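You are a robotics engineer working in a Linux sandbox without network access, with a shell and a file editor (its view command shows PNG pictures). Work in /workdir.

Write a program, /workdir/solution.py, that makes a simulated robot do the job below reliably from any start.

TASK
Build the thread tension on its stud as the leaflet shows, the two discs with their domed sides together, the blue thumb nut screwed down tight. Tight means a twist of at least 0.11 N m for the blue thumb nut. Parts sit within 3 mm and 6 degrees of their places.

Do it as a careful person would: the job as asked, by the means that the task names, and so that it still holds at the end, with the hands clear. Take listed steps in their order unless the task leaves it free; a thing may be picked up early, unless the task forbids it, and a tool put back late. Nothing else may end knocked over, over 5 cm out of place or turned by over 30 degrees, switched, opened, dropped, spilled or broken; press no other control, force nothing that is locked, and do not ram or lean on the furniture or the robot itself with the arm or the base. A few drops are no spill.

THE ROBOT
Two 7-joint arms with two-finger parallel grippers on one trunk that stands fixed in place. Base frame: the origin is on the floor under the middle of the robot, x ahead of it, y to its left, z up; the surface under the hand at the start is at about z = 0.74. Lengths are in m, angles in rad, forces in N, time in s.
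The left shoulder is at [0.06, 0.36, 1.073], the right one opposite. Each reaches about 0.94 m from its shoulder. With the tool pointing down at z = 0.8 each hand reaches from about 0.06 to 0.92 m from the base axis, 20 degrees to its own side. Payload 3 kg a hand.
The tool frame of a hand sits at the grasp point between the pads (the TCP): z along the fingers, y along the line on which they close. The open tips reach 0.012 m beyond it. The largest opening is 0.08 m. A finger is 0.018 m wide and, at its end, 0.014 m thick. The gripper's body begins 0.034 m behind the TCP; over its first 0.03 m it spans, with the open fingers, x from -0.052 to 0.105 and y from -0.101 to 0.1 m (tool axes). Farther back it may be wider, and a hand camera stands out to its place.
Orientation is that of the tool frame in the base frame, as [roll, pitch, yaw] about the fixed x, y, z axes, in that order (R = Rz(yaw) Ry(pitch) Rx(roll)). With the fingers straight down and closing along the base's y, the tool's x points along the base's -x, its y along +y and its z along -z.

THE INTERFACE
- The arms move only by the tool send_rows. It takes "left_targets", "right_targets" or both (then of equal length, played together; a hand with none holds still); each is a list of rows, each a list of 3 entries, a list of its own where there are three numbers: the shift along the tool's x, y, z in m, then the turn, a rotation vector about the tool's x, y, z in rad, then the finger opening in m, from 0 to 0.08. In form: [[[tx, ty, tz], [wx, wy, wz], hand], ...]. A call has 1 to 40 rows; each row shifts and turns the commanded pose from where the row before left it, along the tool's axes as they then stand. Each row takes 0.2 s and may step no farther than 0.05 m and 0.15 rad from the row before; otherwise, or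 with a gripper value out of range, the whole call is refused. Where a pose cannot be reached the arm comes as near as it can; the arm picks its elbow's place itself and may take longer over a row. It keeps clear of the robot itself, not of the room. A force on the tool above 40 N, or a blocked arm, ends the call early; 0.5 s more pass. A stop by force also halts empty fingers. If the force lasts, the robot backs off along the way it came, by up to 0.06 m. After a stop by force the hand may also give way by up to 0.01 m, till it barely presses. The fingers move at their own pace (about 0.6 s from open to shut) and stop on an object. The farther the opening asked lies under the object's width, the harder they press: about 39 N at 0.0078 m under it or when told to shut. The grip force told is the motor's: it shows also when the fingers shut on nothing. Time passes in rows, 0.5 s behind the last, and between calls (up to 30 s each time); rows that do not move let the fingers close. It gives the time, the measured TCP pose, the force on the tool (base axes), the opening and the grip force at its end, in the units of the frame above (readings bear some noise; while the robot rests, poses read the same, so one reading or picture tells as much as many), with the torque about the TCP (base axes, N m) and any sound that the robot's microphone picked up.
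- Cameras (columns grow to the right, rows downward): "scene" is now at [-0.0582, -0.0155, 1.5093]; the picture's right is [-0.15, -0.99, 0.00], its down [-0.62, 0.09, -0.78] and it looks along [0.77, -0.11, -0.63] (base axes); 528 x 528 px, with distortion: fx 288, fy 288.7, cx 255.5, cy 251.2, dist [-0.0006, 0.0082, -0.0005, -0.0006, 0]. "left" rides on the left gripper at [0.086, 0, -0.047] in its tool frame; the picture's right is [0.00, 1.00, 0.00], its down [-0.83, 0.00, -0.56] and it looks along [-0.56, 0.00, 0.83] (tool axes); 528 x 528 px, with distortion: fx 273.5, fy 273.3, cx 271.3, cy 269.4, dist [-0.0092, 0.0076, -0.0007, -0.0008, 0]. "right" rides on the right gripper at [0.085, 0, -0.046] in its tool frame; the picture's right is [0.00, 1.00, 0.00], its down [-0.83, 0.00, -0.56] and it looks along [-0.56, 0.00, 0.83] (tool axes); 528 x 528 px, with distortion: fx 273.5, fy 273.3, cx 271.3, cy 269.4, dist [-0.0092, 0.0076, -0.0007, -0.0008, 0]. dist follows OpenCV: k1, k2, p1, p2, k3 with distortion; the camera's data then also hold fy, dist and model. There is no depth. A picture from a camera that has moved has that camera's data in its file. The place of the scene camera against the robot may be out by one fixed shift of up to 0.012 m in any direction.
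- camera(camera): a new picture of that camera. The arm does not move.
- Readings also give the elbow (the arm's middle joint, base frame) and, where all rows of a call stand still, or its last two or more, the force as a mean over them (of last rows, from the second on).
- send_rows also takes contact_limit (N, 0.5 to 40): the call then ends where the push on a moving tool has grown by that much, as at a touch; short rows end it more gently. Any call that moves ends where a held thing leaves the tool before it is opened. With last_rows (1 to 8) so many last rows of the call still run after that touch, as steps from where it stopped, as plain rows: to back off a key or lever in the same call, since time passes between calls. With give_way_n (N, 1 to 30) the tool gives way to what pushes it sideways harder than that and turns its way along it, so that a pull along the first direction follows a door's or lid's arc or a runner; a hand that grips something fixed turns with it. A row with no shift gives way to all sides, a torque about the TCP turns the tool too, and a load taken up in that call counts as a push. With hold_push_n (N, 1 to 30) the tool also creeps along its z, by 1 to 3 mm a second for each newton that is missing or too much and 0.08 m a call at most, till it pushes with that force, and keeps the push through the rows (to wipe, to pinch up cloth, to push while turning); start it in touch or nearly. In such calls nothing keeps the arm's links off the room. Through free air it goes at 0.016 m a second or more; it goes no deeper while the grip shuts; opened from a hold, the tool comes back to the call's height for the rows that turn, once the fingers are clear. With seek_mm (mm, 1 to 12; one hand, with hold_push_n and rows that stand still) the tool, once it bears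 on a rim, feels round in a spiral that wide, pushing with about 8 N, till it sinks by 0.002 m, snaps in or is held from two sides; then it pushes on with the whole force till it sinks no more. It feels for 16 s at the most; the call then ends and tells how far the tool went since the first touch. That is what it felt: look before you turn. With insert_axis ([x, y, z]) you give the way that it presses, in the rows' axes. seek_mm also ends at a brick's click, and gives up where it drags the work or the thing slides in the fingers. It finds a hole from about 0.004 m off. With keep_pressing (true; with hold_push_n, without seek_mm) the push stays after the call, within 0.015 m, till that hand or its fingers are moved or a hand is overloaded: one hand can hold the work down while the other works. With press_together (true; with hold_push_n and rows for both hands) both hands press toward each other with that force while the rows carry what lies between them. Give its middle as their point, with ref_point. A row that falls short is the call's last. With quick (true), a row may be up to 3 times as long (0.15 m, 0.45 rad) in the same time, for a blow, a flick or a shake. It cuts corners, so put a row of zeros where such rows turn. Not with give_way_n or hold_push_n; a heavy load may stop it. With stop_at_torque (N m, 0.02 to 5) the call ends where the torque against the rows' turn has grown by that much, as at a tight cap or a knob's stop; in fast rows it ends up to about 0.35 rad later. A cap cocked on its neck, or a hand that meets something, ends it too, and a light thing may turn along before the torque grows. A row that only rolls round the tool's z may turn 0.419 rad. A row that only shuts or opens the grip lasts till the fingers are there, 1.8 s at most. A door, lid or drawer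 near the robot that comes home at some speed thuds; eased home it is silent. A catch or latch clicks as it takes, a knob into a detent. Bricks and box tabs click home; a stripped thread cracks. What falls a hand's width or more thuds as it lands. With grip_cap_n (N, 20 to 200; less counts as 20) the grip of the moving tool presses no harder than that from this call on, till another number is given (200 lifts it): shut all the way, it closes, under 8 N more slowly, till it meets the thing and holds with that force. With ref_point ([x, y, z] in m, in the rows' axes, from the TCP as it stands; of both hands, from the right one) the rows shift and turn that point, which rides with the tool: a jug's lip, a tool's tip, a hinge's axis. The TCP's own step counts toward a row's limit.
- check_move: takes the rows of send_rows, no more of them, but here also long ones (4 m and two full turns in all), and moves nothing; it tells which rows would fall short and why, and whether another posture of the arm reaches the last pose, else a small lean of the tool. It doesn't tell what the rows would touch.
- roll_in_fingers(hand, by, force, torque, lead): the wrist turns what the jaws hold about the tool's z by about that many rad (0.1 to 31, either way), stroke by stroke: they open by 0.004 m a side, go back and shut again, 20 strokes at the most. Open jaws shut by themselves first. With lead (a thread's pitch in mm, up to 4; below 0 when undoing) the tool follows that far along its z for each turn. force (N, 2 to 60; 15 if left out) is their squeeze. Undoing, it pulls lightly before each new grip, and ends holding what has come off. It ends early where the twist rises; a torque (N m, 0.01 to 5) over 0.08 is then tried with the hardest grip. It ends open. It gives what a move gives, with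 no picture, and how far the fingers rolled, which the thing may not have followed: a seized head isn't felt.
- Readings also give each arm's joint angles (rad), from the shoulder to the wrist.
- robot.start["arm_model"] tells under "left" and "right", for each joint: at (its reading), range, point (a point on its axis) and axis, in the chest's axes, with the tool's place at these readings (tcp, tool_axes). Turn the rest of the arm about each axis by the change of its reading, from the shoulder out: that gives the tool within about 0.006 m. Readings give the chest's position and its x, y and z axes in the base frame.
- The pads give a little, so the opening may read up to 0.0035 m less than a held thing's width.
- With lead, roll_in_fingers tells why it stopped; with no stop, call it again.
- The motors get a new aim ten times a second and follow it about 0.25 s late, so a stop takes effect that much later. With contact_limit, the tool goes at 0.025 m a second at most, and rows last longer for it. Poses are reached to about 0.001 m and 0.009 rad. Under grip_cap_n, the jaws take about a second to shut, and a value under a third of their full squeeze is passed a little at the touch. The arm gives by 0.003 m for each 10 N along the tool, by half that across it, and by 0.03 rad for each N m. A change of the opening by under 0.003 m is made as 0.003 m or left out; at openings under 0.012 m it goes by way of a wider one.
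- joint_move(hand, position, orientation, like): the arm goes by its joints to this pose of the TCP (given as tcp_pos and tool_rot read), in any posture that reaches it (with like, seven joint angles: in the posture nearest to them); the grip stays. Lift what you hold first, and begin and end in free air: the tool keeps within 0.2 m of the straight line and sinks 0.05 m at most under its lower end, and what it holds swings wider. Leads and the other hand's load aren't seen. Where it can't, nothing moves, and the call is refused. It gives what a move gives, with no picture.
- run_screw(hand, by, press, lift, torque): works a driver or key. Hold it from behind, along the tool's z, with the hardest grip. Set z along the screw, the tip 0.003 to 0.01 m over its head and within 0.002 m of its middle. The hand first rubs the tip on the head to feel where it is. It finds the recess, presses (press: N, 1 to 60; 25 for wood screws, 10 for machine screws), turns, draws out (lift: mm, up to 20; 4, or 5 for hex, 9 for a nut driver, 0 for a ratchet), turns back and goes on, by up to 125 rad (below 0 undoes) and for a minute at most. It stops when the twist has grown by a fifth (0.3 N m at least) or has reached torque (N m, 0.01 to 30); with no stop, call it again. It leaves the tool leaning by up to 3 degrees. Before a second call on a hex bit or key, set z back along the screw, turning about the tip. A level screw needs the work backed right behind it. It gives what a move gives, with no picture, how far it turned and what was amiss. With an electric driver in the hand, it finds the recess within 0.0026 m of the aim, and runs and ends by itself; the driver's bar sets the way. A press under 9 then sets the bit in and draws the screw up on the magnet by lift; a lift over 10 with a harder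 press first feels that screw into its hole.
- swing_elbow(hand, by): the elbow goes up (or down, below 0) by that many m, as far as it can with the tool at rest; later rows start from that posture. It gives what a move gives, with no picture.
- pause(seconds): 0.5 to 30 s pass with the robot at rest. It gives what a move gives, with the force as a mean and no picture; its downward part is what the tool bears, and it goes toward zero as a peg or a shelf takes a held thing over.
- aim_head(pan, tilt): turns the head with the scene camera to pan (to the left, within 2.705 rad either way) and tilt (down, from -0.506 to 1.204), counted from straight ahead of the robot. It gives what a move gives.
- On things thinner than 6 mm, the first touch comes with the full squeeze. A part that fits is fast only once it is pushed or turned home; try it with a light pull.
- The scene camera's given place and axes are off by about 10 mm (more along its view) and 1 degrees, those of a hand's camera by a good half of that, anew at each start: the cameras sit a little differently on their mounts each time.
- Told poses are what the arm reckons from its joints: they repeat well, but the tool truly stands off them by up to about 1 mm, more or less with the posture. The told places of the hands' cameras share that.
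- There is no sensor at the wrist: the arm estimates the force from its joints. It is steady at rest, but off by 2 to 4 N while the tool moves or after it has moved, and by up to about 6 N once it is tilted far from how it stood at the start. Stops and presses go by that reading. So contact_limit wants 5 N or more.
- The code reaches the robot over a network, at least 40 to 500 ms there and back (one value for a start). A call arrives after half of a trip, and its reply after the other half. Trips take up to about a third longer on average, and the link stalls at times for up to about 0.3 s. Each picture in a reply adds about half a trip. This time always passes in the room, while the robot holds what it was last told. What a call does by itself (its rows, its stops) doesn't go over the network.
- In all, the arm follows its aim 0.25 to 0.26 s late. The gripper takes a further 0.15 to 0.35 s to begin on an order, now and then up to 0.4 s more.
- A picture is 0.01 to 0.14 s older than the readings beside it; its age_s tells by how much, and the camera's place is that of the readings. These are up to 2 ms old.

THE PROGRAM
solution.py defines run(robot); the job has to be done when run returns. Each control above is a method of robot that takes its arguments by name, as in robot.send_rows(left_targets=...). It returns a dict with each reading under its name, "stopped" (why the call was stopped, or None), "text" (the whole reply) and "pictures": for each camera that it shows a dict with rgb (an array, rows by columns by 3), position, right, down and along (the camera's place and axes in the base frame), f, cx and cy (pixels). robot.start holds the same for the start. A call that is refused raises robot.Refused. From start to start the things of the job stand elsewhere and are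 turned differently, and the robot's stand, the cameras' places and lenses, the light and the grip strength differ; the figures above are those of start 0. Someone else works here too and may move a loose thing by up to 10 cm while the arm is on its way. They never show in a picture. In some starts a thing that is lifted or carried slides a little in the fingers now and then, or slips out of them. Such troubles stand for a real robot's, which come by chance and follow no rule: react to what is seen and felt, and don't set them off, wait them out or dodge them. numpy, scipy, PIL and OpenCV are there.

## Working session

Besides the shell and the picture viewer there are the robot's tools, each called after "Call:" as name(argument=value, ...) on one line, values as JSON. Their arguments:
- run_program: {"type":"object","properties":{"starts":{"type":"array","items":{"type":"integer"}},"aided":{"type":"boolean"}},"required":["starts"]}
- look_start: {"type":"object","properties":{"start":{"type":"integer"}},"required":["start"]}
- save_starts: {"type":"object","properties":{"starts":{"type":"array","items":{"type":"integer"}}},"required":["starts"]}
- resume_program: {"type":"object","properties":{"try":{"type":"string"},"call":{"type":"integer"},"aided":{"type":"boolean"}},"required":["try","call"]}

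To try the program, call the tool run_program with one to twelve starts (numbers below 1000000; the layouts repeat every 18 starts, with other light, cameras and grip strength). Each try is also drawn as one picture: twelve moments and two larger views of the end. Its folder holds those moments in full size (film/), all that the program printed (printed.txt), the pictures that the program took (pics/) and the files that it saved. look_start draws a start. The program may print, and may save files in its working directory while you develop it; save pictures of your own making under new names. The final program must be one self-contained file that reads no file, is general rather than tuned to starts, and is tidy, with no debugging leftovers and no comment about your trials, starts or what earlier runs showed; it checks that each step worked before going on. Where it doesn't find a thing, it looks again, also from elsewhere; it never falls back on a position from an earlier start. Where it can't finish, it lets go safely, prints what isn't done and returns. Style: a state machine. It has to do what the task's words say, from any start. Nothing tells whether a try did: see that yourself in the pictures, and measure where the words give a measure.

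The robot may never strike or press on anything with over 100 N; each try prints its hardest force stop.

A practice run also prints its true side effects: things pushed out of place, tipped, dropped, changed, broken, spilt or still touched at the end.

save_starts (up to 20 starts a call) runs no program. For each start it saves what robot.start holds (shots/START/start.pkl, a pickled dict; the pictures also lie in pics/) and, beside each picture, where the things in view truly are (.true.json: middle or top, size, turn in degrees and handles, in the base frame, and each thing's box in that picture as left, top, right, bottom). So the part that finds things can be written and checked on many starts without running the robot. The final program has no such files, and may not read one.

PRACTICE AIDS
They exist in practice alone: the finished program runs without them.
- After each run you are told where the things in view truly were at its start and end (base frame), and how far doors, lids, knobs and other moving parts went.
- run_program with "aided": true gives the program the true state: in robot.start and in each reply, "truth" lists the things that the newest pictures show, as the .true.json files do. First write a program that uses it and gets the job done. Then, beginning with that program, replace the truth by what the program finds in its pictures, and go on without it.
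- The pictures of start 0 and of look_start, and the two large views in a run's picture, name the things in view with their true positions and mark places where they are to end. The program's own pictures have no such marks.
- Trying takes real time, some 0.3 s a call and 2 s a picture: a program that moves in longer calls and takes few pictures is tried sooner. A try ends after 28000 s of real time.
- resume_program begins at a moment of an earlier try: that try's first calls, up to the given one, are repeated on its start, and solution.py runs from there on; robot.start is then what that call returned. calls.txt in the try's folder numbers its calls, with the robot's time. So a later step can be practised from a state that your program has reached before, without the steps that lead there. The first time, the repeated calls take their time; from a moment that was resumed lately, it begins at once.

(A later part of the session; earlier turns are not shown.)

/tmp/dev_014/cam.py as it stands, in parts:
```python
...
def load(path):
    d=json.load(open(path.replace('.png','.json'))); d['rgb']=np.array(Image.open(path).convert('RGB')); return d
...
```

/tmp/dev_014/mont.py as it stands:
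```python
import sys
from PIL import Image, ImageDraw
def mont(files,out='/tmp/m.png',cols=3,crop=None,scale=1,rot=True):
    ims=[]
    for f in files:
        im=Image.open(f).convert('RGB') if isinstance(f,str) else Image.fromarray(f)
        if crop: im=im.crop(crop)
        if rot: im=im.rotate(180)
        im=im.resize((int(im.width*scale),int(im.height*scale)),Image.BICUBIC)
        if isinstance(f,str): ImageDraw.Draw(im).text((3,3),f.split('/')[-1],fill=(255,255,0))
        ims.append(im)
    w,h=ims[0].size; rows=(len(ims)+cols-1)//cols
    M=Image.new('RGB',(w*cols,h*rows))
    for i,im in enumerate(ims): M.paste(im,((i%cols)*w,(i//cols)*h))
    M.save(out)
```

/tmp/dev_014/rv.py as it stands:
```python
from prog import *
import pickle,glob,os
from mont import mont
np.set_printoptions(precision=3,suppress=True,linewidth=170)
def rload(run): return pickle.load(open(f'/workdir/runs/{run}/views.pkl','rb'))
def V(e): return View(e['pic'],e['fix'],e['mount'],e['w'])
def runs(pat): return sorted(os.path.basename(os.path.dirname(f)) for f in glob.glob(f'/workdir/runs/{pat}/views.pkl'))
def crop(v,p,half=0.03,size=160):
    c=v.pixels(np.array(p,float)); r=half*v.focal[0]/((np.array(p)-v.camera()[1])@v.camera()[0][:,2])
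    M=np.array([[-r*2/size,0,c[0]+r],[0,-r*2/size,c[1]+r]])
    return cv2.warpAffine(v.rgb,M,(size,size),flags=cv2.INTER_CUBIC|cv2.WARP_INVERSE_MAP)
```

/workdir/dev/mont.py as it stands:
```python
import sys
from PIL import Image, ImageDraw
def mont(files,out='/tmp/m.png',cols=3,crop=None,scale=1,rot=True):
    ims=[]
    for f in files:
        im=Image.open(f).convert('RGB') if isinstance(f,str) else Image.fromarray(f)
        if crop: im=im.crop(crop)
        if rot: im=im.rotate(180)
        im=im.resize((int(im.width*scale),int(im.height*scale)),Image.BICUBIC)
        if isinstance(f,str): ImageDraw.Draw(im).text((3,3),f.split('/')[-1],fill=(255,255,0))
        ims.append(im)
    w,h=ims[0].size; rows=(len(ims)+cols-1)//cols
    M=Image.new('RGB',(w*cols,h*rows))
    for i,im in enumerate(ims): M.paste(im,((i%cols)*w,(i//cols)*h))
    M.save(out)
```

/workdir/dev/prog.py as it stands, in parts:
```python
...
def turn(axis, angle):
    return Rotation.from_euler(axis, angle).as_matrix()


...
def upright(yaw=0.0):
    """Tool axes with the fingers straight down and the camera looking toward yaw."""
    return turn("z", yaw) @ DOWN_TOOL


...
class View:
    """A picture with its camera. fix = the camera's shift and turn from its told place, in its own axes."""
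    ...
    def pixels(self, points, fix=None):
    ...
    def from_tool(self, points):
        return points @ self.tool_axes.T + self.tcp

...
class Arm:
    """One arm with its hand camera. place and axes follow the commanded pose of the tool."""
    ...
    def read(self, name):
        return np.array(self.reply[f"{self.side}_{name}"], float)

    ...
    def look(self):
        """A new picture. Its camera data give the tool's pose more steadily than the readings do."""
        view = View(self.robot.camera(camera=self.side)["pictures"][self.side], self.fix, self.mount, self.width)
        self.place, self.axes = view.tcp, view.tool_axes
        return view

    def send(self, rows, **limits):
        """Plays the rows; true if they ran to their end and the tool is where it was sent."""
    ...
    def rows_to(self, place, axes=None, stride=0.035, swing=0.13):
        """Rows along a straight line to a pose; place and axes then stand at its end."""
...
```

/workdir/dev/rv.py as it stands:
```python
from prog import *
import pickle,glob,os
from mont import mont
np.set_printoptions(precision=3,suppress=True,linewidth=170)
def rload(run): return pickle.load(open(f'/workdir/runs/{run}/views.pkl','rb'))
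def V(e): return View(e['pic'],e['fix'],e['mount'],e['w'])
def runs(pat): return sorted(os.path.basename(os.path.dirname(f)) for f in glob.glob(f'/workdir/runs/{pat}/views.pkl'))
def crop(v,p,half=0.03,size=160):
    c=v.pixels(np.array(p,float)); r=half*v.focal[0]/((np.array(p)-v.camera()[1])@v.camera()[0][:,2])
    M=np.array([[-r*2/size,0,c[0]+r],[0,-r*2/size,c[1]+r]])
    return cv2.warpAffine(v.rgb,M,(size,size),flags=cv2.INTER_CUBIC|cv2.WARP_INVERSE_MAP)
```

Call:
run_program(starts=[1,3,4,5,7,8,9,10,11,12,13,14], aided=true)

```text
start 1: the program ran to its end; ended at 420 s after 219 calls; force stops 1, the hardest at 40 N; side effects: none; picture: runs/015_start1/film.png
truly, at the start (base frame, m): red felt washer middle [0.71, -0.095, 0.764], turned -55.0 degrees; tension disc middle [0.743, 0.371, 0.764], turned -91.0 degrees; tension disc middle [0.748, -0.149, 0.764], turned -55.0 degrees; brass release washer middle [0.741, 0.239, 0.764], turned -91.0 degrees; cone spring middle [0.743, 0.437, 0.771], turned -91.0 degrees; black stop washer middle [0.673, -0.041, 0.764], turned -55.0 degrees; blue thumb nut middle [0.742, 0.305, 0.768], turned -91.0 degrees; long peg board middle [0.742, 0.338, 0.753], turned -91.0 degrees; short peg board middle [0.71, -0.095, 0.753], turned -55.0 degrees
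truly, at the end (base frame, m): tension disc middle [0.796, 0.108, 0.784], turned -91.0 degrees; tension disc middle [0.796, 0.108, 0.789], turned -54.0 degrees; brass release washer middle [0.796, 0.108, 0.793], turned -91.0 degrees; cone spring middle [0.796, 0.107, 0.804], turned -90.0 degrees; black stop washer middle [0.796, 0.108, 0.814], turned -55.0 degrees; blue thumb nut middle [0.796, 0.108, 0.822], turned -102.0 degrees
 built 7

start 3: the program ran to its end; ended at 532 s after 244 calls; force stops 0; side effects: none; picture: runs/015_start3/film.png
truly, at the start (base frame, m): red felt washer middle [0.558, -0.084, 0.764], turned -66.0 degrees; tension disc middle [0.542, 0.255, 0.764], turned -109.0 degrees; tension disc middle [0.584, -0.144, 0.764], turned -66.0 degrees; brass release washer middle [0.499, 0.13, 0.764], turned -109.0 degrees; cone spring middle [0.564, 0.317, 0.771], turned -109.0 degrees; black stop washer middle [0.531, -0.023, 0.764], turned -66.0 degrees; blue thumb nut middle [0.521, 0.192, 0.768], turned -109.0 degrees; short peg board middle [0.558, -0.084, 0.753], turned -66.0 degrees; long peg board middle [0.532, 0.223, 0.753], turned -109.0 degrees; leaflet middle [0.865, 0.039, 0.873], turned -84.0 degrees
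truly, at the end (base frame, m): tension disc middle [0.654, 0.085, 0.784], turned -109.0 degrees; tension disc middle [0.654, 0.085, 0.789], turned -67.0 degrees; brass release washer middle [0.653, 0.085, 0.793], turned -108.0 degrees; cone spring middle [0.653, 0.085, 0.804], turned -108.0 degrees; black stop washer middle [0.654, 0.085, 0.814], turned -67.0 degrees; blue thumb nut middle [0.654, 0.085, 0.822], turned -123.0 degrees; long peg board middle [0.532, 0.223, 0.753], turned -109.0 degrees
 built 7

start 4: the program ran to its end; ended at 581 s after 267 calls; force stops 0; side effects: none; picture: runs/015_start4/film.png
truly, at the start (base frame, m): red felt washer middle [0.603, -0.196, 0.764], turned -90.0 degrees; tension disc middle [0.66, 0.201, 0.764], turned -122.0 degrees; tension disc middle [0.603, -0.262, 0.764], turned -90.0 degrees; brass release washer middle [0.59, 0.09, 0.764], turned -122.0 degrees; cone spring middle [0.696, 0.257, 0.771], turned -122.0 degrees; black stop washer middle [0.602, -0.13, 0.764], turned -90.0 degrees; blue thumb nut middle [0.625, 0.145, 0.768], turned -122.0 degrees; short peg board middle [0.603, -0.196, 0.753], turned -90.0 degrees; long peg board middle [0.643, 0.173, 0.753], turned -122.0 degrees; leaflet middle [0.886, -0.177, 0.873], turned -94.0 degrees
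truly, at the end (base frame, m): red felt washer middle [0.702, -0.082, 0.78], turned -90.0 degrees; tension disc middle [0.702, -0.082, 0.784], turned -123.0 degrees; tension disc middle [0.702, -0.082, 0.789], turned -90.0 degrees; brass release washer middle [0.702, -0.082, 0.793], turned -122.0 degrees; cone spring middle [0.701, -0.082, 0.804], turned -122.0 degrees; black stop washer middle [0.702, -0.081, 0.814], turned -90.0 degrees; blue thumb nut middle [0.702, -0.082, 0.822], turned -131.0 degrees; short peg board middle [0.603, -0.196, 0.753], turned -90.0 degrees
 built 7

start 5: the program ran to its end; ended at 541 s after 237 calls; force stops 0; side effects: none; picture: runs/015_start5/film.png
truly, at the start (base frame, m): red felt washer middle [0.564, -0.343, 0.764], turned -126.0 degrees; tension disc middle [0.591, 0.046, 0.764], turned -79.0 degrees; tension disc middle [0.525, -0.397, 0.764], turned -126.0 degrees; brass release washer middle [0.617, -0.084, 0.764], turned -79.0 degrees; cone spring middle [0.579, 0.11, 0.771], turned -79.0 degrees; black stop washer middle [0.603, -0.29, 0.764], turned -126.0 degrees; blue thumb nut middle [0.604, -0.019, 0.768], turned -79.0 degrees; short peg board middle [0.564, -0.343, 0.753], turned -126.0 degrees; long peg board middle [0.598, 0.013, 0.753], turned -79.0 degrees; leaflet middle [0.833, -0.315, 0.873], turned -107.0 degrees
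truly, at the end (base frame, m): red felt washer middle [0.646, -0.189, 0.78], turned -127.0 degrees; tension disc middle [0.646, -0.188, 0.784], turned -79.0 degrees; tension disc middle [0.646, -0.189, 0.789], turned -126.0 degrees; brass release washer middle [0.646, -0.189, 0.793], turned -47.0 degrees; cone spring middle [0.645, -0.189, 0.804], turned -79.0 degrees; black stop washer middle [0.646, -0.189, 0.814], turned -157.0 degrees; blue thumb nut middle [0.646, -0.189, 0.822], turned -93.0 degrees; short peg board middle [0.564, -0.343, 0.753], turned -126.0 degrees
 built 7

start 7: the program ran to its end; ended at 405 s after 200 calls; force stops 0; side effects: none; picture: runs/015_start7/film.png
truly, at the start (base frame, m): red felt washer middle [0.775, -0.127, 0.764], turned -92.0 degrees; tension disc middle [0.688, 0.252, 0.764], turned -114.0 degrees; tension disc middle [0.773, -0.193, 0.764], turned -92.0 degrees; brass release washer middle [0.635, 0.131, 0.764], turned -114.0 degrees; cone spring middle [0.714, 0.312, 0.771], turned -114.0 degrees; black stop washer middle [0.778, -0.062, 0.764], turned -92.0 degrees; blue thumb nut middle [0.661, 0.191, 0.768], turned -114.0 degrees; long peg board middle [0.675, 0.221, 0.753], turned -114.0 degrees; short peg board middle [0.775, -0.127, 0.753], turned -92.0 degrees
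truly, at the end (base frame, m): tension disc middle [0.701, 0.057, 0.784], turned -114.0 degrees; tension disc middle [0.702, 0.058, 0.789], turned -93.0 degrees; brass release washer middle [0.701, 0.057, 0.793], turned -104.0 degrees; cone spring middle [0.702, 0.058, 0.804], turned -110.0 degrees; black stop washer middle [0.702, 0.058, 0.814], turned -108.0 degrees; blue thumb nut middle [0.702, 0.058, 0.822], turned -123.0 degrees
 built 7

start 8: the program ran to its end; ended at 468 s after 226 calls; force stops 0; side effects: none; picture: runs/015_start8/film.png
truly, at the start (base frame, m): red felt washer middle [0.71, -0.009, 0.764], turned -60.0 degrees; tension disc middle [0.636, 0.397, 0.764], turned -55.0 degrees; tension disc middle [0.743, -0.066, 0.764], turned -60.0 degrees; brass release washer middle [0.711, 0.289, 0.764], turned -55.0 degrees; cone spring middle [0.599, 0.452, 0.771], turned -55.0 degrees; black stop washer middle [0.677, 0.048, 0.764], turned -60.0 degrees; blue thumb nut middle [0.674, 0.343, 0.768], turned -55.0 degrees; short peg board middle [0.71, -0.009, 0.753], turned -60.0 degrees; long peg board middle [0.655, 0.37, 0.753], turned -55.0 degrees
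truly, at the end (base frame, m): tension disc middle [0.75, 0.158, 0.784], turned -55.0 degrees; tension disc middle [0.75, 0.158, 0.789], turned -60.0 degrees; brass release washer middle [0.75, 0.158, 0.793], turned -55.0 degrees; cone spring middle [0.749, 0.159, 0.804], turned -55.0 degrees; black stop washer middle [0.75, 0.158, 0.814], turned -65.0 degrees; blue thumb nut middle [0.75, 0.158, 0.822], turned -69.0 degrees; long peg board middle [0.655, 0.37, 0.753], turned -55.0 degrees
 built 7

start 9: the program ran to its end; ended at 782 s after 420 calls; force stops 0; side effects: none; picture: runs/015_start9/film.png
truly, at the start (base frame, m): red felt washer middle [0.695, -0.13, 0.764], turned -99.0 degrees; tension disc middle [0.652, 0.22, 0.764], turned -100.0 degrees; tension disc middle [0.684, -0.195, 0.764], turned -99.0 degrees; brass release washer middle [0.628, 0.09, 0.764], turned -100.0 degrees; cone spring middle [0.664, 0.285, 0.771], turned -100.0 degrees; black stop washer middle [0.705, -0.065, 0.764], turned -99.0 degrees; blue thumb nut middle [0.64, 0.155, 0.768], turned -100.0 degrees; long peg board middle [0.646, 0.187, 0.753], turned -100.0 degrees; short peg board middle [0.695, -0.13, 0.753], turned -99.0 degrees; leaflet middle [0.898, 0.181, 0.873], turned -77.0 degrees
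truly, at the end (base frame, m): red felt washer middle [0.725, 0.084, 0.78], turned -103.0 degrees; tension disc middle [0.725, 0.085, 0.784], turned -103.0 degrees; tension disc middle [0.725, 0.085, 0.789], turned -98.0 degrees; brass release washer middle [0.725, 0.085, 0.793], turned -103.0 degrees; cone spring middle [0.725, 0.084, 0.804], turned -102.0 degrees; black stop washer middle [0.726, 0.085, 0.814], turned -100.0 degrees; blue thumb nut middle [0.725, 0.085, 0.822], turned -108.0 degrees
The blue thumb nut is not in its place.
Cannot find the blue thumb nut.
Not done: blue thumb nut built 6

start 10: the program ran to its end; ended at 353 s after 202 calls; force stops 0; side effects: none; picture: runs/015_start10/film.png
truly, at the start (base frame, m): red felt washer middle [0.792, -0.057, 0.764], turned -99.0 degrees; tension disc middle [0.748, 0.444, 0.764], turned -76.0 degrees; tension disc middle [0.782, -0.123, 0.764], turned -99.0 degrees; brass release washer middle [0.779, 0.316, 0.764], turned -76.0 degrees; cone spring middle [0.732, 0.509, 0.771], turned -76.0 degrees; black stop washer middle [0.802, 0.008, 0.764], turned -99.0 degrees; blue thumb nut middle [0.764, 0.38, 0.768], turned -76.0 degrees; long peg board middle [0.756, 0.412, 0.753], turned -76.0 degrees
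truly, at the end (base frame, m): tension disc middle [0.797, 0.14, 0.784], turned -71.0 degrees; tension disc middle [0.798, 0.14, 0.789], turned -99.0 degrees; brass release washer middle [0.797, 0.14, 0.793], turned -71.0 degrees; cone spring middle [0.796, 0.14, 0.804], turned -71.0 degrees; black stop washer middle [0.802, 0.008, 0.764], turned -99.0 degrees
Cannot find the black stop washer.
Not done: black stop washer, blue thumb nut built 5

start 11: the program ran to its end; ended at 746 s after 328 calls; force stops 0; side effects: none; picture: runs/015_start11/film.png
truly, at the start (base frame, m): red felt washer middle [0.579, -0.275, 0.764], turned -93.0 degrees; tension disc middle [0.504, 0.116, 0.764], turned -63.0 degrees; tension disc middle [0.576, -0.341, 0.764], turned -93.0 degrees; brass release washer middle [0.564, -0.002, 0.764], turned -63.0 degrees; cone spring middle [0.474, 0.175, 0.771], turned -63.0 degrees; black stop washer middle [0.582, -0.209, 0.764], turned -93.0 degrees; blue thumb nut middle [0.534, 0.057, 0.768], turned -63.0 degrees; long peg board middle [0.519, 0.086, 0.753], turned -63.0 degrees; short peg board middle [0.579, -0.275, 0.753], turned -93.0 degrees; leaflet middle [0.814, -0.037, 0.873], turned -103.0 degrees
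truly, at the end (base frame, m): red felt washer middle [0.627, -0.072, 0.78], turned -93.0 degrees; tension disc middle [0.627, -0.072, 0.784], turned -68.0 degrees; tension disc middle [0.627, -0.072, 0.789], turned -98.0 degrees; brass release washer middle [0.626, -0.072, 0.793], turned -53.0 degrees; cone spring middle [0.625, -0.072, 0.804], turned -68.0 degrees; black stop washer middle [0.626, -0.072, 0.814], turned -35.0 degrees; blue thumb nut middle [0.626, -0.072, 0.822], turned -90.0 degrees; short peg board middle [0.579, -0.275, 0.753], turned -93.0 degrees
The black stop washer has left the fingers; looking for it.
The blue thumb nut has left the fingers; looking for it. built 7

start 12: the program ran to its end; ended at 605 s after 335 calls; force stops 0; side effects: none; picture: runs/015_start12/film.png
truly, at the start (base frame, m): red felt washer middle [0.719, -0.017, 0.764], turned -85.0 degrees; tension disc middle [0.64, 0.449, 0.764], turned -113.0 degrees; tension disc middle [0.724, -0.083, 0.764], turned -85.0 degrees; brass release washer middle [0.589, 0.327, 0.764], turned -113.0 degrees; cone spring middle [0.666, 0.509, 0.771], turned -113.0 degrees; black stop washer middle [0.713, 0.049, 0.764], turned -85.0 degrees; blue thumb nut middle [0.615, 0.388, 0.768], turned -113.0 degrees; short peg board middle [0.719, -0.017, 0.753], turned -85.0 degrees; leaflet middle [0.884, 0.119, 0.873], turned -92.0 degrees; long peg board middle [0.627, 0.418, 0.753], turned -113.0 degrees
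truly, at the end (base frame, m): tension disc middle [0.616, 0.138, 0.784], turned -139.0 degrees; tension disc middle [0.616, 0.138, 0.789], turned -90.0 degrees; brass release washer middle [0.616, 0.139, 0.793], turned -112.0 degrees; cone spring middle [0.615, 0.138, 0.804], turned -113.0 degrees; black stop washer middle [0.616, 0.138, 0.814], turned -71.0 degrees; blue thumb nut middle [0.616, 0.138, 0.822], turned -114.0 degrees; long peg board middle [0.627, 0.418, 0.753], turned -113.0 degrees
The tension disc, dome up has left the fingers; looking for it.
The tension disc, dome up is not in its place. built 7

start 13: the program ran to its end; ended at 808 s after 325 calls; force stops 0; side effects: none; picture: runs/015_start13/film.png
truly, at the start (base frame, m): red felt washer middle [0.656, -0.157, 0.764], turned -92.0 degrees; tension disc middle [0.594, 0.198, 0.764], turned -97.0 degrees; tension disc middle [0.654, -0.223, 0.764], turned -92.0 degrees; brass release washer middle [0.579, 0.067, 0.764], turned -97.0 degrees; cone spring middle [0.602, 0.264, 0.771], turned -97.0 degrees; black stop washer middle [0.659, -0.091, 0.764], turned -92.0 degrees; blue thumb nut middle [0.587, 0.133, 0.768], turned -97.0 degrees; long peg board middle [0.59, 0.165, 0.753], turned -97.0 degrees; short peg board middle [0.656, -0.157, 0.753], turned -92.0 degrees; leaflet middle [0.892, 0.005, 0.873], turned -83.0 degrees
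truly, at the end (base frame, m): tension disc middle [0.72, 0.014, 0.784], turned -92.0 degrees; tension disc middle [0.72, 0.014, 0.789], turned -87.0 degrees; brass release washer middle [0.72, 0.014, 0.793], turned -92.0 degrees; cone spring middle [0.719, 0.014, 0.804], turned -92.0 degrees; black stop washer middle [0.72, 0.014, 0.814], turned -102.0 degrees; blue thumb nut middle [0.72, 0.014, 0.822], turned -102.0 degrees
 built 7

start 14: the program ran to its end; ended at 421 s after 211 calls; force stops 0; side effects: none; picture: runs/015_start14/film.png
truly, at the start (base frame, m): red felt washer middle [0.679, -0.135, 0.764], turned -110.0 degrees; tension disc middle [0.614, 0.292, 0.764], turned -78.0 degrees; tension disc middle [0.656, -0.197, 0.764], turned -110.0 degrees; brass release washer middle [0.642, 0.163, 0.764], turned -78.0 degrees; cone spring middle [0.601, 0.357, 0.771], turned -78.0 degrees; black stop washer middle [0.702, -0.073, 0.764], turned -110.0 degrees; blue thumb nut middle [0.628, 0.228, 0.768], turned -78.0 degrees; long peg board middle [0.621, 0.26, 0.753], turned -78.0 degrees; short peg board middle [0.679, -0.135, 0.753], turned -110.0 degrees
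truly, at the end (base frame, m): tension disc middle [0.734, 0.042, 0.784], turned -78.0 degrees; tension disc middle [0.734, 0.041, 0.789], turned -110.0 degrees; brass release washer middle [0.733, 0.042, 0.793], turned -79.0 degrees; cone spring middle [0.733, 0.042, 0.804], turned -77.0 degrees; black stop washer middle [0.733, 0.041, 0.814], turned -136.0 degrees; blue thumb nut middle [0.733, 0.042, 0.822], turned -90.0 degrees; long peg board middle [0.621, 0.26, 0.753], turned -78.0 degrees
 built 7
```

```bash
cd /workdir/runs; echo "== 1"; grep -B6 -A5 -E 'STOP.*(40 N|above|exceed|limit)' 015_start1/log.txt | cut -c1-220; grep -h STOP 015_*/log.txt | sed 's/.*STOP//; s/row [0-9]*//; s/|.*//; s/(.* hand)//' | sort | uniq -c; echo "== 9"; grep -A6 'INSPECT.*built6' 015_start9/log.txt | cut -c1-200; echo "== 10"; grep -m1 -A22 'CHOOSE.*built5' 015_start10/log.txt | cut -c1-200
```

```text
== 1
  view6 #23 left tcp[661.9 70.0 810.6] yaw-0.00 w0.0461 truth[([0.661, 0.07, 0.742], 0)]
      locate [644.6 69.4 761.9]0.34
      locate [653.5 69.9 749.6]0.52
      locate [661.4 69.8 740.6]1.00
      locate [638.7 69.8 778.0]0.13
GRASP t36.1 #23 built0 [661.4 69.8 740.0] [0.1 0.0 -8.4 0.0 0.0]
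    #25 t40.8 STOP stopped in row 16 (left hand): the force on the tool passed its limit at 40 N (the readings are from after the stop) |  z=[0.6618, 0.0698, 0.7529] w=0.0461
  view7 #27 left tcp[661.9 70.1 753.0] yaw-0.00 w0.0461 truth[([0.661, 0.07, 0.742], 0)]
      locate [661.0 70.0 740.9]0.99
CARRY t45.2 #30 built0 [661.4 69.8 740.0] [0.0 0.0 -12.1 0.0 0.0]
ALIGN t47.9 #31 built0 [661.4 69.8 740.0] [0.0 0.0 -12.1 0.0 0.0]
  view8 #32 left tcp[797.3 103.2 858.4] yaw-0.00 w0.029 truth[([0.797, 0.103, 0.847], 0)]
     68  stopped in  : the force on the tool changed by as much as was asked 
      1  stopped in  : the force on the tool passed its limit at 40 N (the readings are from after the stop) 
      3  stopped in  : the held thing left the tool 
     24  the twist at the wrist rose to the torque asked for 
== 9
INSPECT t687.7 #364 built6 [640.6 155.1 762.0] [-0.1 -0.1 -13.2 1.0 -15.9]
  view112 #366 left tcp[726.0 84.9 857.8] yaw0.47 w0.05 truth[([0.725, 0.085, 0.822], 0)]
      find_stud [729.3 85.3 826.0] 0.71
      locate [726.1 84.7 816.5]0.95
The blue thumb nut is not in its place.
SURVEY t688.8 #366 built6 [640.6 155.1 762.0] [-0.1 -0.1 -13.2 1.0 -15.9]
  view113 #368 left tcp[549.5 210.2 1080.0] yaw-0.00 w0.08 truth[([0.725, 0.085, 0.822], 0)]
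== 10
CHOOSE t261.6 #160 built5 [733.4 508.5 762.0] [-0.6 -0.4 -8.7 0.9 -4.8]
APPROACH t261.6 #160 built5 [803.7 9.9 762.0] [-0.6 -0.4 -8.7 0.9 -4.8]
CHOOSE t261.6 #160 built5 [803.7 9.9 762.0] [-0.6 -0.4 -8.7 0.9 -4.8]
SURVEY t261.6 #160 built5 [803.7 9.9 762.0] [-0.6 -0.4 -8.7 0.9 -4.8]
  view56 #162 left tcp[550.5 210.4 1080.1] yaw-0.00 w0.08 truth[([0.802, 0.008, 0.764], 0)]
  view57 #164 right tcp[550.3 -210.2 1080.5] yaw0.00 w0.08 truth[([0.802, 0.008, 0.764], 0)]
CHOOSE t271.4 #164 built5 [803.7 9.9 762.0] [-0.6 -0.4 -8.7 0.9 -4.8]
APPROACH t271.4 #164 built5 [803.7 9.9 762.0] [-0.6 -0.4 -8.7 0.9 -4.8]
CHOOSE t271.4 #164 built5 [803.7 9.9 762.0] [-0.6 -0.4 -8.7 0.9 -4.8]
SURVEY t271.4 #164 built5 [803.7 9.9 762.0] [-0.6 -0.4 -8.7 0.9 -4.8]
  view58 #166 left tcp[460.5 339.6 1059.9] yaw-0.00 w0.08 truth[([0.802, 0.008, 0.764], 0)]
  view59 #168 right tcp[459.8 -340.0 1059.0] yaw-0.00 w0.08 truth[([0.802, 0.008, 0.764], 0)]
CHOOSE t277.2 #168 built5 [803.7 9.9 762.0] [-0.6 -0.4 -8.7 0.9 -4.8]
APPROACH t277.2 #168 built5 [803.1 10.3 762.0] [-0.6 -0.4 -8.7 0.9 -4.8]
CHOOSE t277.2 #168 built5 [803.1 10.3 762.0] [-0.6 -0.4 -8.7 0.9 -4.8]
SURVEY t277.2 #168 built5 [803.1 10.3 762.0] [-0.6 -0.4 -8.7 0.9 -4.8]
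  view60 #170 left tcp[639.5 159.5 1051.1] yaw-0.00 w0.08 truth[([0.802, 0.008, 0.764], 0)]
  view61 #172 right tcp[639.1 -159.0 1049.2] yaw0.00 w0.08 truth[([0.802, 0.008, 0.764], 0)]
CHOOSE t284.3 #172 built5 [803.1 10.3 762.0] [-0.6 -0.4 -8.7 0.9 -4.8]
APPROACH t284.3 #172 built5 [803.2 8.7 762.0] [-0.6 -0.4 -8.7 0.9 -4.8]
CHOOSE t284.3 #172 built5 [803.2 8.7 762.0] [-0.6 -0.4 -8.7 0.9 -4.8]
SURVEY t284.3 #172 built5 [803.2 8.7 762.0] [-0.6 -0.4 -8.7 0.9 -4.8]
  view62 #174 left tcp[420.2 160.7 999.4] yaw-0.00 w0.08 truth[([0.802, 0.008, 0.764], 0)]
```

```bash
cd /workdir/runs; for s in 11 12; do echo "== $s"; grep -B3 -A6 'left the tool' 015_start$s/log.txt | grep -v '^ *locate' | cut -c1-210; done; echo "== 13"; grep -E '^[A-Z]+ t' 015_start13/log.txt | awk '{printf "%s %s %s; ", substr($1,1,3),$2,substr($4,6)}' | cut -c1-1500; echo; grep -h LOWERED 015_*/log.txt | awk '{print $2,$4}' | sort | uniq -c | tr '\n' ';'
```

```text
== 11
  view55 #138 right tcp[582.6 -209.3 770.9] yaw0.01 w0.0357 truth[([0.582, -0.209, 0.764], 0)]
CARRY t175.0 #141 built5 [582.2 -209.0 762.0] [0.1 0.0 -8.7 0.0 0.0]
    #142 t177.2 STOP stopped in row 8 (right hand): the held thing left the tool |  z=[0.6107, -0.1245, 0.8579] w=0.0
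ALIGN t177.2 #142 built5 [582.2 -209.0 762.0] [0.1 0.0 -8.7 0.0 0.0]
The black stop washer has left the fingers; looking for it.
SURVEY t178.8 #143 built5 [582.2 -209.0 762.0] [0.1 0.0 -8.7 0.0 0.0]
  view56 #145 right tcp[549.9 -209.9 1080.2] yaw-0.00 w0.0798 truth[([0.585, -0.129, 0.742], 0)]
  view57 #147 left tcp[549.9 210.6 1078.7] yaw0.00 w0.0801 truth[([0.585, -0.129, 0.742], 0)]
CHOOSE t185.1 #147 built5 [582.2 -209.0 762.0] [0.1 0.0 -8.7 0.0 0.0]
--
  view68 #176 right tcp[534.5 55.9 775.6] yaw-0.00 w0.0399 truth[([0.534, 0.057, 0.768], 0)]
CARRY t228.0 #179 built6 [534.3 56.6 762.0] [0.0 0.0 -13.5 0.0 0.0]
    #180 t230.4 STOP stopped in row 9 (right hand): the held thing left the tool |  z=[0.6115, -0.0476, 0.8586] w=0.0
ALIGN t230.4 #180 built6 [534.3 56.6 762.0] [0.0 0.0 -13.5 0.0 0.0]
The blue thumb nut has left the fingers; looking for it.
SURVEY t231.8 #181 built6 [534.3 56.6 762.0] [0.0 0.0 -13.5 0.0 0.0]
  view69 #183 right tcp[550.7 -209.6 1080.3] yaw-0.00 w0.0801 truth[([0.586, -0.006, 0.758], 0)]
  view70 #185 left tcp[551.7 208.3 1080.4] yaw0.00 w0.0801 truth[([0.586, -0.006, 0.758], 0)]
CHOOSE t237.6 #185 built6 [534.3 56.6 762.0] [0.0 0.0 -13.5 0.0 0.0]
== 12
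  view14 #38 left tcp[640.8 449.1 770.7] yaw0.00 w0.0499 truth[([0.64, 0.449, 0.764], 0), ([0.724, -0.083, 0.764], 180)]
CARRY t53.8 #40 built1 [640.5 448.9 762.0] [-0.5 0.0 -8.0 0.0 0.0]
    #41 t57.2 STOP stopped in row 13 (left hand): the held thing left the tool |  z=[0.6179, 0.1521, 0.859] w=0.0
ALIGN t57.2 #41 built1 [640.5 448.9 762.0] [-0.5 0.0 -8.0 0.0 0.0]
The tension disc, dome up has left the fingers; looking for it.
SURVEY t58.7 #42 built1 [640.5 448.9 762.0] [-0.5 0.0 -8.0 0.0 0.0]
  view15 #44 left tcp[550.1 210.8 1079.8] yaw0.00 w0.08 truth[([0.625, 0.207, 0.745], 11), ([0.724, -0.083, 0.764], 180)]
  view16 #46 right tcp[551.8 -211.3 1080.7] yaw-0.00 w0.08 truth[([0.625, 0.207, 0.745], 11), ([0.724, -0.083, 0.764], 180)]
CHOOSE t64.8 #46 built1 [640.5 448.9 762.0] [-0.5 0.0 -8.0 0.0 0.0]
== 13
SUR t0 0; CHO t2.9 0; APP t2.9 0; GRA t11.9 0; CAR t19.4 0; ALI t22.2 0; ALI t24.6 0; ALI t25.9 0; ALI t27.4 0; ALI t28.8 0; THR t28.8 0; ALI t31.9 0; ALI t33.2 0; ALI t34.6 0; THR t34.6 0; INS t39.2 0; CHO t40.6 1; APP t40.6 1; GRA t45.6 1; CAR t53.3 1; ALI t56.2 1; ALI t58.4 1; ALI t59.8 1; ALI t61.3 1; ALI t62.7 1; THR t62.7 1; INS t67.3 1; CHO t68.6 2; APP t68.6 2; GRA t74.0 2; CAR t82.4 2; ALI t85.3 2; ALI t87.7 2; ALI t89.1 2; ALI t90.5 2; ALI t91.8 2; THR t91.8 2; INS t95.6 2; CHO t97.2 3; APP t97.2 3; GRA t101.9 3; CAR t110.4 3; ALI t113.1 3; ALI t115.5 3; THR t115.5 3; INS t120.1 3; CHO t121.5 4; APP t121.5 4; GRA t131.5 4; CAR t139.9 4; ALI t143.1 4; ALI t145.2 4; ALI t146.6 4; ALI t147.9 4; THR t147.9 4; INS t152.4 4; CHO t153.7 5; APP t153.7 5; GRA t158.1 5; CAR t165.7 5; ALI t168.0 5; ALI t170.4 5; ALI t171.7 5; ALI t173.1 5; ALI t174.4 5; THR t174.4 5; INS t178.4 5; CHO t180.1 6; APP t180.1 6; GRA t184.8 6; CAR t192.2 6; ALI t195.0 6; ALI t197.2 6; ALI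 t198.5 6; THR t198.5 6; SCR t200.3 6; INS t802.1 6; WIT t803.2 7; 

      5 0 blocked;     12 0 on;     15 1 blocked;     13 1 on;     12 2 on;      7 3 blocked;     12 3 on;     12 4 on;      1 5 blocked;     11 5 on;      1 6 blocked;     11 6 on;
```

```bash
cd /workdir/runs; awk '/t58.7 #42/,/INSPECT.*built2/' 015_start12/log.txt | grep -vE 'unevenness|^ *locate \[[0-9. -]*\][0-9.]*$|^ALIGN' | sed 's/, (\[0.724, -0.083, 0.764\], 180)//; s/stopped in row//; s/the force on the tool changed by as much as was asked/touch/' | cut -c1-150 | awk 'NR<45 || /LOWERED|^[A-Z]/' | head -90; for r in 015_*; do echo -n "$r: "; grep -c roll_in $r/calls.txt; done | tr '\n' ' '
```

```text
SURVEY t58.7 #42 built1 [640.5 448.9 762.0] [-0.5 0.0 -8.0 0.0 0.0]
  view15 #44 left tcp[550.1 210.8 1079.8] yaw0.00 w0.08 truth[([0.625, 0.207, 0.745], 11)]
  view16 #46 right tcp[551.8 -211.3 1080.7] yaw-0.00 w0.08 truth[([0.625, 0.207, 0.745], 11)]
CHOOSE t64.8 #46 built1 [640.5 448.9 762.0] [-0.5 0.0 -8.0 0.0 0.0]
APPROACH t64.8 #46 built1 [728.0 -83.5 762.0] [-0.5 0.0 -8.0 0.0 0.0]
  view17 #49 right tcp[727.1 -82.7 859.7] yaw0.09 w0.0499 truth[([0.625, 0.207, 0.745], 11)]
      locate [726.7 -82.7 762.4]1.00 [734.0 -84.0 750.1]0.40 [740.0 -78.4 740.0]0.34 [715.5 -83.9 778.0]0.48
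      hole_rise -1.5
CHOOSE t71.9 #49 built1 [728.0 -83.5 762.0] [-0.5 0.0 -8.0 0.0 0.0]
APPROACH t71.9 #49 built1 [616.2 208.0 762.0] [-0.5 0.0 -8.0 0.0 0.0]
  view18 #52 left tcp[616.0 207.6 858.2] yaw1.31 w0.0499 truth[([0.625, 0.207, 0.745], 11)]
      locate [619.8 193.2 762.0]0.38 [622.4 200.6 750.0]0.54 [625.0 206.2 740.0]0.37 [616.8 183.5 778.0]0.41
      hole_rise 3.6
  view19 #54 left tcp[622.7 201.1 809.7] yaw1.31 w0.0499 truth[([0.625, 0.207, 0.745], 11)]
      hole_rise 0.3
CHOOSE t82.6 #54 built1 [616.2 208.0 762.0] [-0.5 0.0 -8.0 0.0 0.0]
SURVEY t82.6 #54 built1 [616.2 208.0 762.0] [-0.5 0.0 -8.0 0.0 0.0]
  view20 #56 left tcp[459.4 340.3 1059.7] yaw0.00 w0.08 truth[([0.625, 0.207, 0.745], 11)]
  view21 #58 right tcp[460.7 -339.8 1059.3] yaw-0.00 w0.08 truth[([0.625, 0.207, 0.745], 11)]
CHOOSE t89.3 #58 built1 [616.2 208.0 762.0] [-0.5 0.0 -8.0 0.0 0.0]
APPROACH t89.3 #58 built1 [610.9 214.5 762.0] [-0.5 0.0 -8.0 0.0 0.0]
  view22 #61 left tcp[611.4 213.1 858.1] yaw-1.31 w0.0499 truth[([0.625, 0.207, 0.745], 11)]
      locate [621.5 217.2 761.8]0.60 [622.9 211.4 749.9]0.47 [626.2 205.9 740.1]0.48 [617.1 223.9 778.0]0.60
      hole_rise -2.0
  view23 #63 left tcp[617.6 224.4 810.5] yaw-1.31 w0.0499 truth[([0.625, 0.207, 0.745], 11)]
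      hole_rise 4.5
GRASP t98.1 #63 built1 [624.5 207.5 740.0] [-0.5 0.0 -8.0 0.0 0.0]
    #65 t107.3 STOP  16 (left hand): touch |  z=[0.624, 0.2075, 0.7524] w=0.0499
  view24 #67 left tcp[623.8 207.4 752.2] yaw1.13 w0.0499 truth[([0.625, 0.207, 0.745], 11)]
CARRY t112.4 #70 built1 [624.5 207.5 740.0] [0.0 0.0 -12.2 0.0 0.0]
  view25 #72 left tcp[618.3 138.6 858.8] yaw0.01 w0.0324 truth[([0.617, 0.138, 0.851], 11)]
      find_in_hand [-5.3 0.0 -4.2 -13.8 83.5] 0.44
      find_stud [616.2 138.6 826.6] 0.98
  view26 #74 left tcp[620.9 138.8 835.7] yaw-0.00 w0.0324 truth[([0.62, 0.139, 0.828], 11)]
      find_in_hand [-5.5 0.0 -4.3 -13.3 104.6] 0.40
      find_stud [616.3 138.4 826.3] 0.94
  view27 #76 left tcp[621.8 138.1 835.7] yaw-0.00 w0.0324 truth[([0.621, 0.138, 0.828], 11)]
      find_in_hand [-5.7 0.0 -4.3 -13.7 110.3] 0.40
      find_stud [616.3 138.5 826.2] 0.94
THREAD t119.8 #76 built1 [624.5 207.5 740.0] [-5.7 0.0 -4.3 -13.7 110.3]
    #77 t121.7 STOP  3 (left hand): touch |  z=[0.6223, 0.1378, 0.8337] w=0.0323
  view28 #78 left tcp[622.1 138.1 833.6] yaw-0.00 w0.0323 truth[([0.621, 0.138, 0.826], 34)]
   LOWERED 1 left blocked before [-0.1 -0.3] after [0.2 -0.4 3.1]
  view29 #80 left tcp[622.0 138.1 838.6] yaw-0.00 w0.0323 truth[([0.621, 0.138, 0.831], 34)]
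THREAD t124.6 #82 built1 [624.5 207.5 740.0] [-5.6 -0.1 -4.3 -14.1 132.3]
   LOWERED 1 left blocked before [-0.8 -0.4] after [-0.9 -0.6 3.2]
THREAD t128.9 #88 built1 [624.5 207.5 740.0] [-5.5 -0.2 -4.2 -14.1 150.6]
   LOWERED 1 left blocked before [0.2 -0.3] after [0.7 -0.2 3.3]
THREAD t138.0 #100 built1 [624.5 207.5 740.0] [-5.6 -0.0 -4.1 -13.7 126.3]
   LOWERED 1 left blocked before [-1.1 0.3] after [-1.0 0.8 3.4]
THREAD t147.1 #112 built1 [624.5 207.5 740.0] [-5.2 0.5 -8.9 0.1 188.7]
   LOWERED 1 left blocked before [-0.5 -0.9] after [-0.1 -0.4 -1.7]
THREAD t153.3 #120 built1 [624.5 207.5 740.0] [-5.1 0.7 -8.9 4.6 184.2]
   LOWERED 1 left blocked before [-1.2 0.2] after [-1.2 0.5 -2.2]
THREAD t160.9 #130 built1 [624.5 207.5 740.0] [-5.0 0.8 -8.9 6.0 173.4]
   LOWERED 1 left on before [0.9 0.3] after [1.1 -0.0 -2.9]
INSPECT t164.6 #133 built1 [624.5 207.5 740.0] [-5.0 0.8 -8.9 6.0 173.4]
The tension disc, dome up is not in its place.
SURVEY t166.2 #135 built1 [624.5 207.5 740.0] [-5.0 0.8 -8.9 6.0 173.4]
CHOOSE t172.9 #139 built1 [624.5 207.5 740.0] [-5.0 0.8 -8.9 6.0 173.4]
APPROACH t172.9 #139 built1 [677.5 150.9 762.0] [-5.0 0.8 -8.9 6.0 173.4]
GRASP t181.8 #144 built1 [684.2 150.8 740.0] [-5.0 0.8 -8.9 6.0 173.4]
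CARRY t192.1 #150 built1 [684.2 150.8 740.0] [0.0 0.0 -12.3 0.0 0.0]
THREAD t196.3 #154 built1 [684.2 150.8 740.0] [0.1 -0.1 -12.0 -0.6 -4.0]
   LOWERED 1 left on before [-0.4 0.2] after [0.1 -0.3 -27.2]
INSPECT t201.0 #157 built1 [684.2 150.8 740.0] [0.1 -0.1 -12.0 -0.6 -4.0]
The tension disc, dome up is in place.
CHOOSE t202.4 #159 built2 [684.2 150.8 740.0] [0.1 -0.1 -12.0 -0.6 -4.0]
APPROACH t202.4 #159 built2 [727.5 -82.3 762.0] [0.1 -0.1 -12.0 -0.6 -4.0]
GRASP t213.6 #164 built2 [724.4 -82.7 762.0] [0.1 -0.1 -12.0 -0.6 -4.0]
CARRY t221.3 #169 built2 [724.4 -82.7 762.0] [-0.2 0.0 -8.1 0.0 0.0]
THREAD t231.9 #179 built2 [724.4 -82.7 762.0] [-0.1 -0.1 -8.3 -4.4 -0.2]
   LOWERED 2 right on before [-0.8 0.8] after [-0.8 -0.3 -27.9]
INSPECT t236.6 #182 built2 [724.4 -82.7 762.0] [-0.1 -0.1 -8.3 -4.4 -0.2]
015_start1: 20 015_start10: 0 015_start11: 60 015_start12: 20 015_start13: 76 015_start14: 20 015_start3: 33 015_start4: 38 015_start5: 22 015_start7: 20 015_start8: 25 015_start9: 39 
```

```bash
cd /workdir/dev; python - <<'E'
from rv import *
L=rload('015_start12'); M=rload('015_start11'); N=rload('015_start9')
mont([L[i]['pic']['rgb'] for i in (17,18,19)]+[M[i]['pic']['rgb'] for i in (71,73)]+[N[112]['pic']['rgb']],cols=3)
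E
```

```text
(no output)
```

View /tmp/m.png

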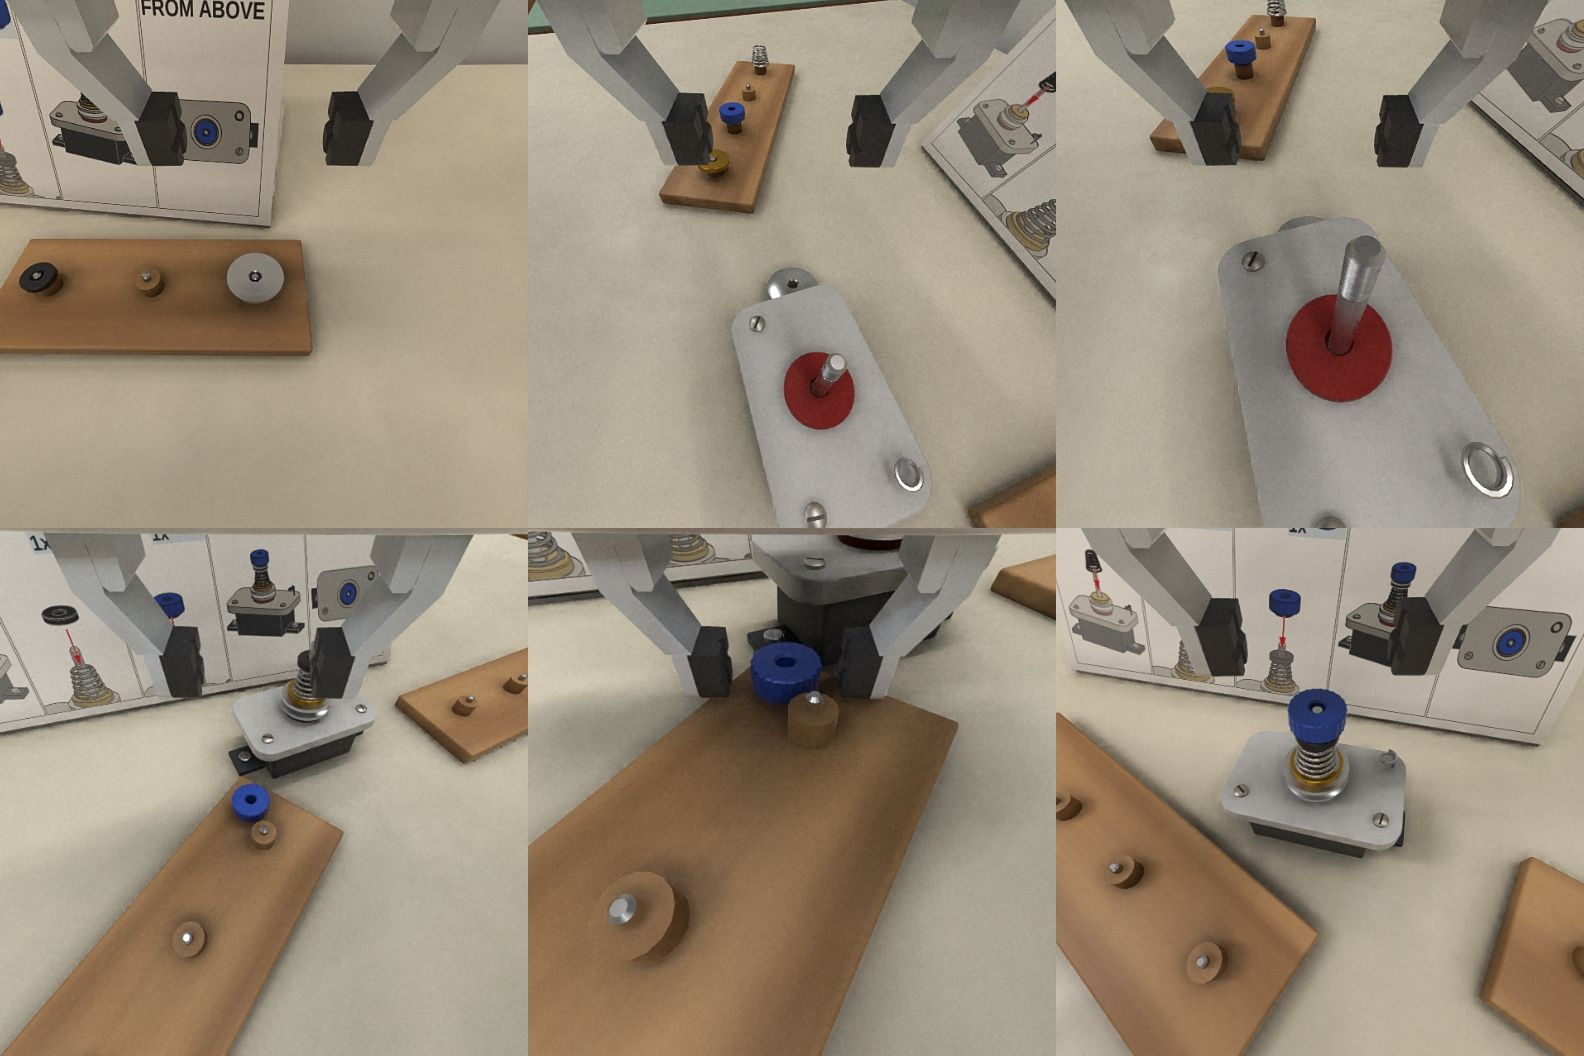

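```bash
cd /workdir/dev; cp prog.py /tmp/prog_015.py; cat > e10.py <<'E'

def run(robot):
    import pickle
    L,R=Arm(robot,'left'),Arm(robot,'right'); out=[]
    def snap(tag):
        a=L.look(); b=R.look()
        out.append((tag,a,b)); print(tag,L.place.round(3),R.place.round(3),L.read('joint angles'),R.read('joint angles'))
    def go(arm,p,ax):
        p0,a0=arm.place,arm.axes
        rows=arm.rows_to(np.array(p),ax); ok=arm.send(rows); print(arm.side,ok,arm.reply['stopped'])
    go(L,[.5,.16,1.0],turn('x',-np.pi/2)@upright(0.0))
    go(R,[.55,-.06,1.0],turn('x',np.pi/2)@upright(np.pi/2))
    snap('a')
    go(R,[.5,-.03,1.0],turn('x',np.pi/2)@upright(np.pi/2)); go(L,[.5,.05,1.0],turn('x',-np.pi/2)@upright(0.0))
    snap('b')
    go(R,[.6,-.12,0.95],upright(0)); go(L,[.42,.08,0.98],turn('x',-np.pi/2)@upright(0.0))
    snap('c')
    go(L,[.5,.08,0.98],turn('z',-.6)@turn('x',-np.pi/2)@upright(0.0))
    snap('d')
    go(R,[.6,-.12,0.95],upright(-1.2))
    snap('e')
    pickle.dump([(t,a.__dict__,b.__dict__) for t,a,b in out],open('hands.pkl','wb'))
E
cat prog.py e10.py > ../solution.py
```

```text
(no output)
```

Call:
run_program(starts=[6])

```text
start 6: the program ran to its end; ended at 24 s after 18 calls; force stops 0; side effects: none; picture: runs/016_start6/film.png
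truly, at the start (base frame, m): red felt washer middle [0.702, -0.216, 0.764], turned -60.0 degrees; tension disc middle [0.645, 0.311, 0.764], turned -80.0 degrees; tension disc middle [0.735, -0.273, 0.764], turned -60.0 degrees; brass release washer middle [0.669, 0.181, 0.764], turned -80.0 degrees; cone spring middle [0.633, 0.376, 0.771], turned -80.0 degrees; black stop washer middle [0.668, -0.159, 0.764], turned -60.0 degrees; blue thumb nut middle [0.657, 0.246, 0.768], turned -80.0 degrees; long peg board middle [0.651, 0.279, 0.753], turned -80.0 degrees; short peg board middle [0.702, -0.216, 0.753], turned -60.0 degrees; leaflet middle [0.914, 0.006, 0.873], turned -93.0 degrees
truly, at the end (base frame, m): red felt washer middle [0.702, -0.216, 0.764], turned -60.0 degrees; tension disc middle [0.645, 0.311, 0.764], turned -80.0 degrees; tension disc middle [0.735, -0.273, 0.764], turned -60.0 degrees; cone spring middle [0.633, 0.376, 0.771], turned -80.0 degrees; black stop washer middle [0.668, -0.159, 0.764], turned -60.0 degrees; short peg board middle [0.702, -0.216, 0.753], turned -60.0 degrees; long peg board middle [0.651, 0.279, 0.753], turned -80.0 degrees; leaflet middle [0.914, 0.006, 0.873], turned -93.0 degrees
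left True None
right True None
a [0.5  0.16 1.  ] [ 0.55 -0.06  1.  ] [ 0.009  0.173 -0.028  2.456  1.56   1.587 -1.059] [ 0.255  0.302 -0.051  2.257  1.747  1.47  -2.564]
right True None
left True None
b [0.499 0.05  0.999] [ 0.501 -0.029  1.   ] [ 0.147  0.204  0.11   2.409  1.782  1.426 -1.059] [ 3.020e-01  2.110e-01  2.000e-03  2.395e+00  1.841e+00  1.410e+00
 -2.630e+00]
right True None
left True None
c [0.421 0.08  0.981] [ 0.599 -0.121  0.951] [ 0.122  0.075  0.098  2.658  1.765  1.475 -1.166] [ 0.621  0.269 -0.213  2.051  0.073  0.82   0.375]
left True None
d [0.5   0.079 0.981] [ 0.599 -0.121  0.951] [ 0.093  0.51   0.073  1.984  1.183  1.812 -0.958] [ 0.621  0.269 -0.213  2.051  0.073  0.82   0.375]
right True None
e [0.5   0.079 0.981] [ 0.6   -0.119  0.949] [ 0.093  0.51   0.073  1.984  1.183  1.812 -0.958] [ 0.742  0.29  -0.337  2.035  0.129  0.841  1.532]
```

```bash
cd /workdir/dev; cat > t_hand.py <<'E'
from rv import *
def mk(d):
    v=View.__new__(View); v.__dict__.update(d); return v
H=[(t,mk(a),mk(b)) for t,a,b in pickle.load(open('../runs/016_start6/hands.pkl','rb'))]
def draw(v,o,boxes,s=1):
    im=cv2.resize(v.rgb,None,fx=s,fy=s,interpolation=cv2.INTER_CUBIC)
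    for lo,hi in boxes:
        c=np.array([[x,y,z] for x in(lo[0],hi[0]) for y in(lo[1],hi[1]) for z in(lo[2],hi[2])]); p=((v.pixels(o.from_tool(c))+.5)*s).astype(int)
        for i in range(8):
            for b in(1,2,4):
                if not i&b: cv2.line(im,tuple(p[i]),tuple(p[i|b]),(255,0,0),1)
    return im
if __name__=='__main__':
    mont([H[0][1].rgb,H[0][2].rgb,H[1][1].rgb,H[2][1].rgb,H[3][1].rgb,H[4][1].rgb],cols=3,rot=False)
E
python t_hand.py
```

```text
(no output)
```

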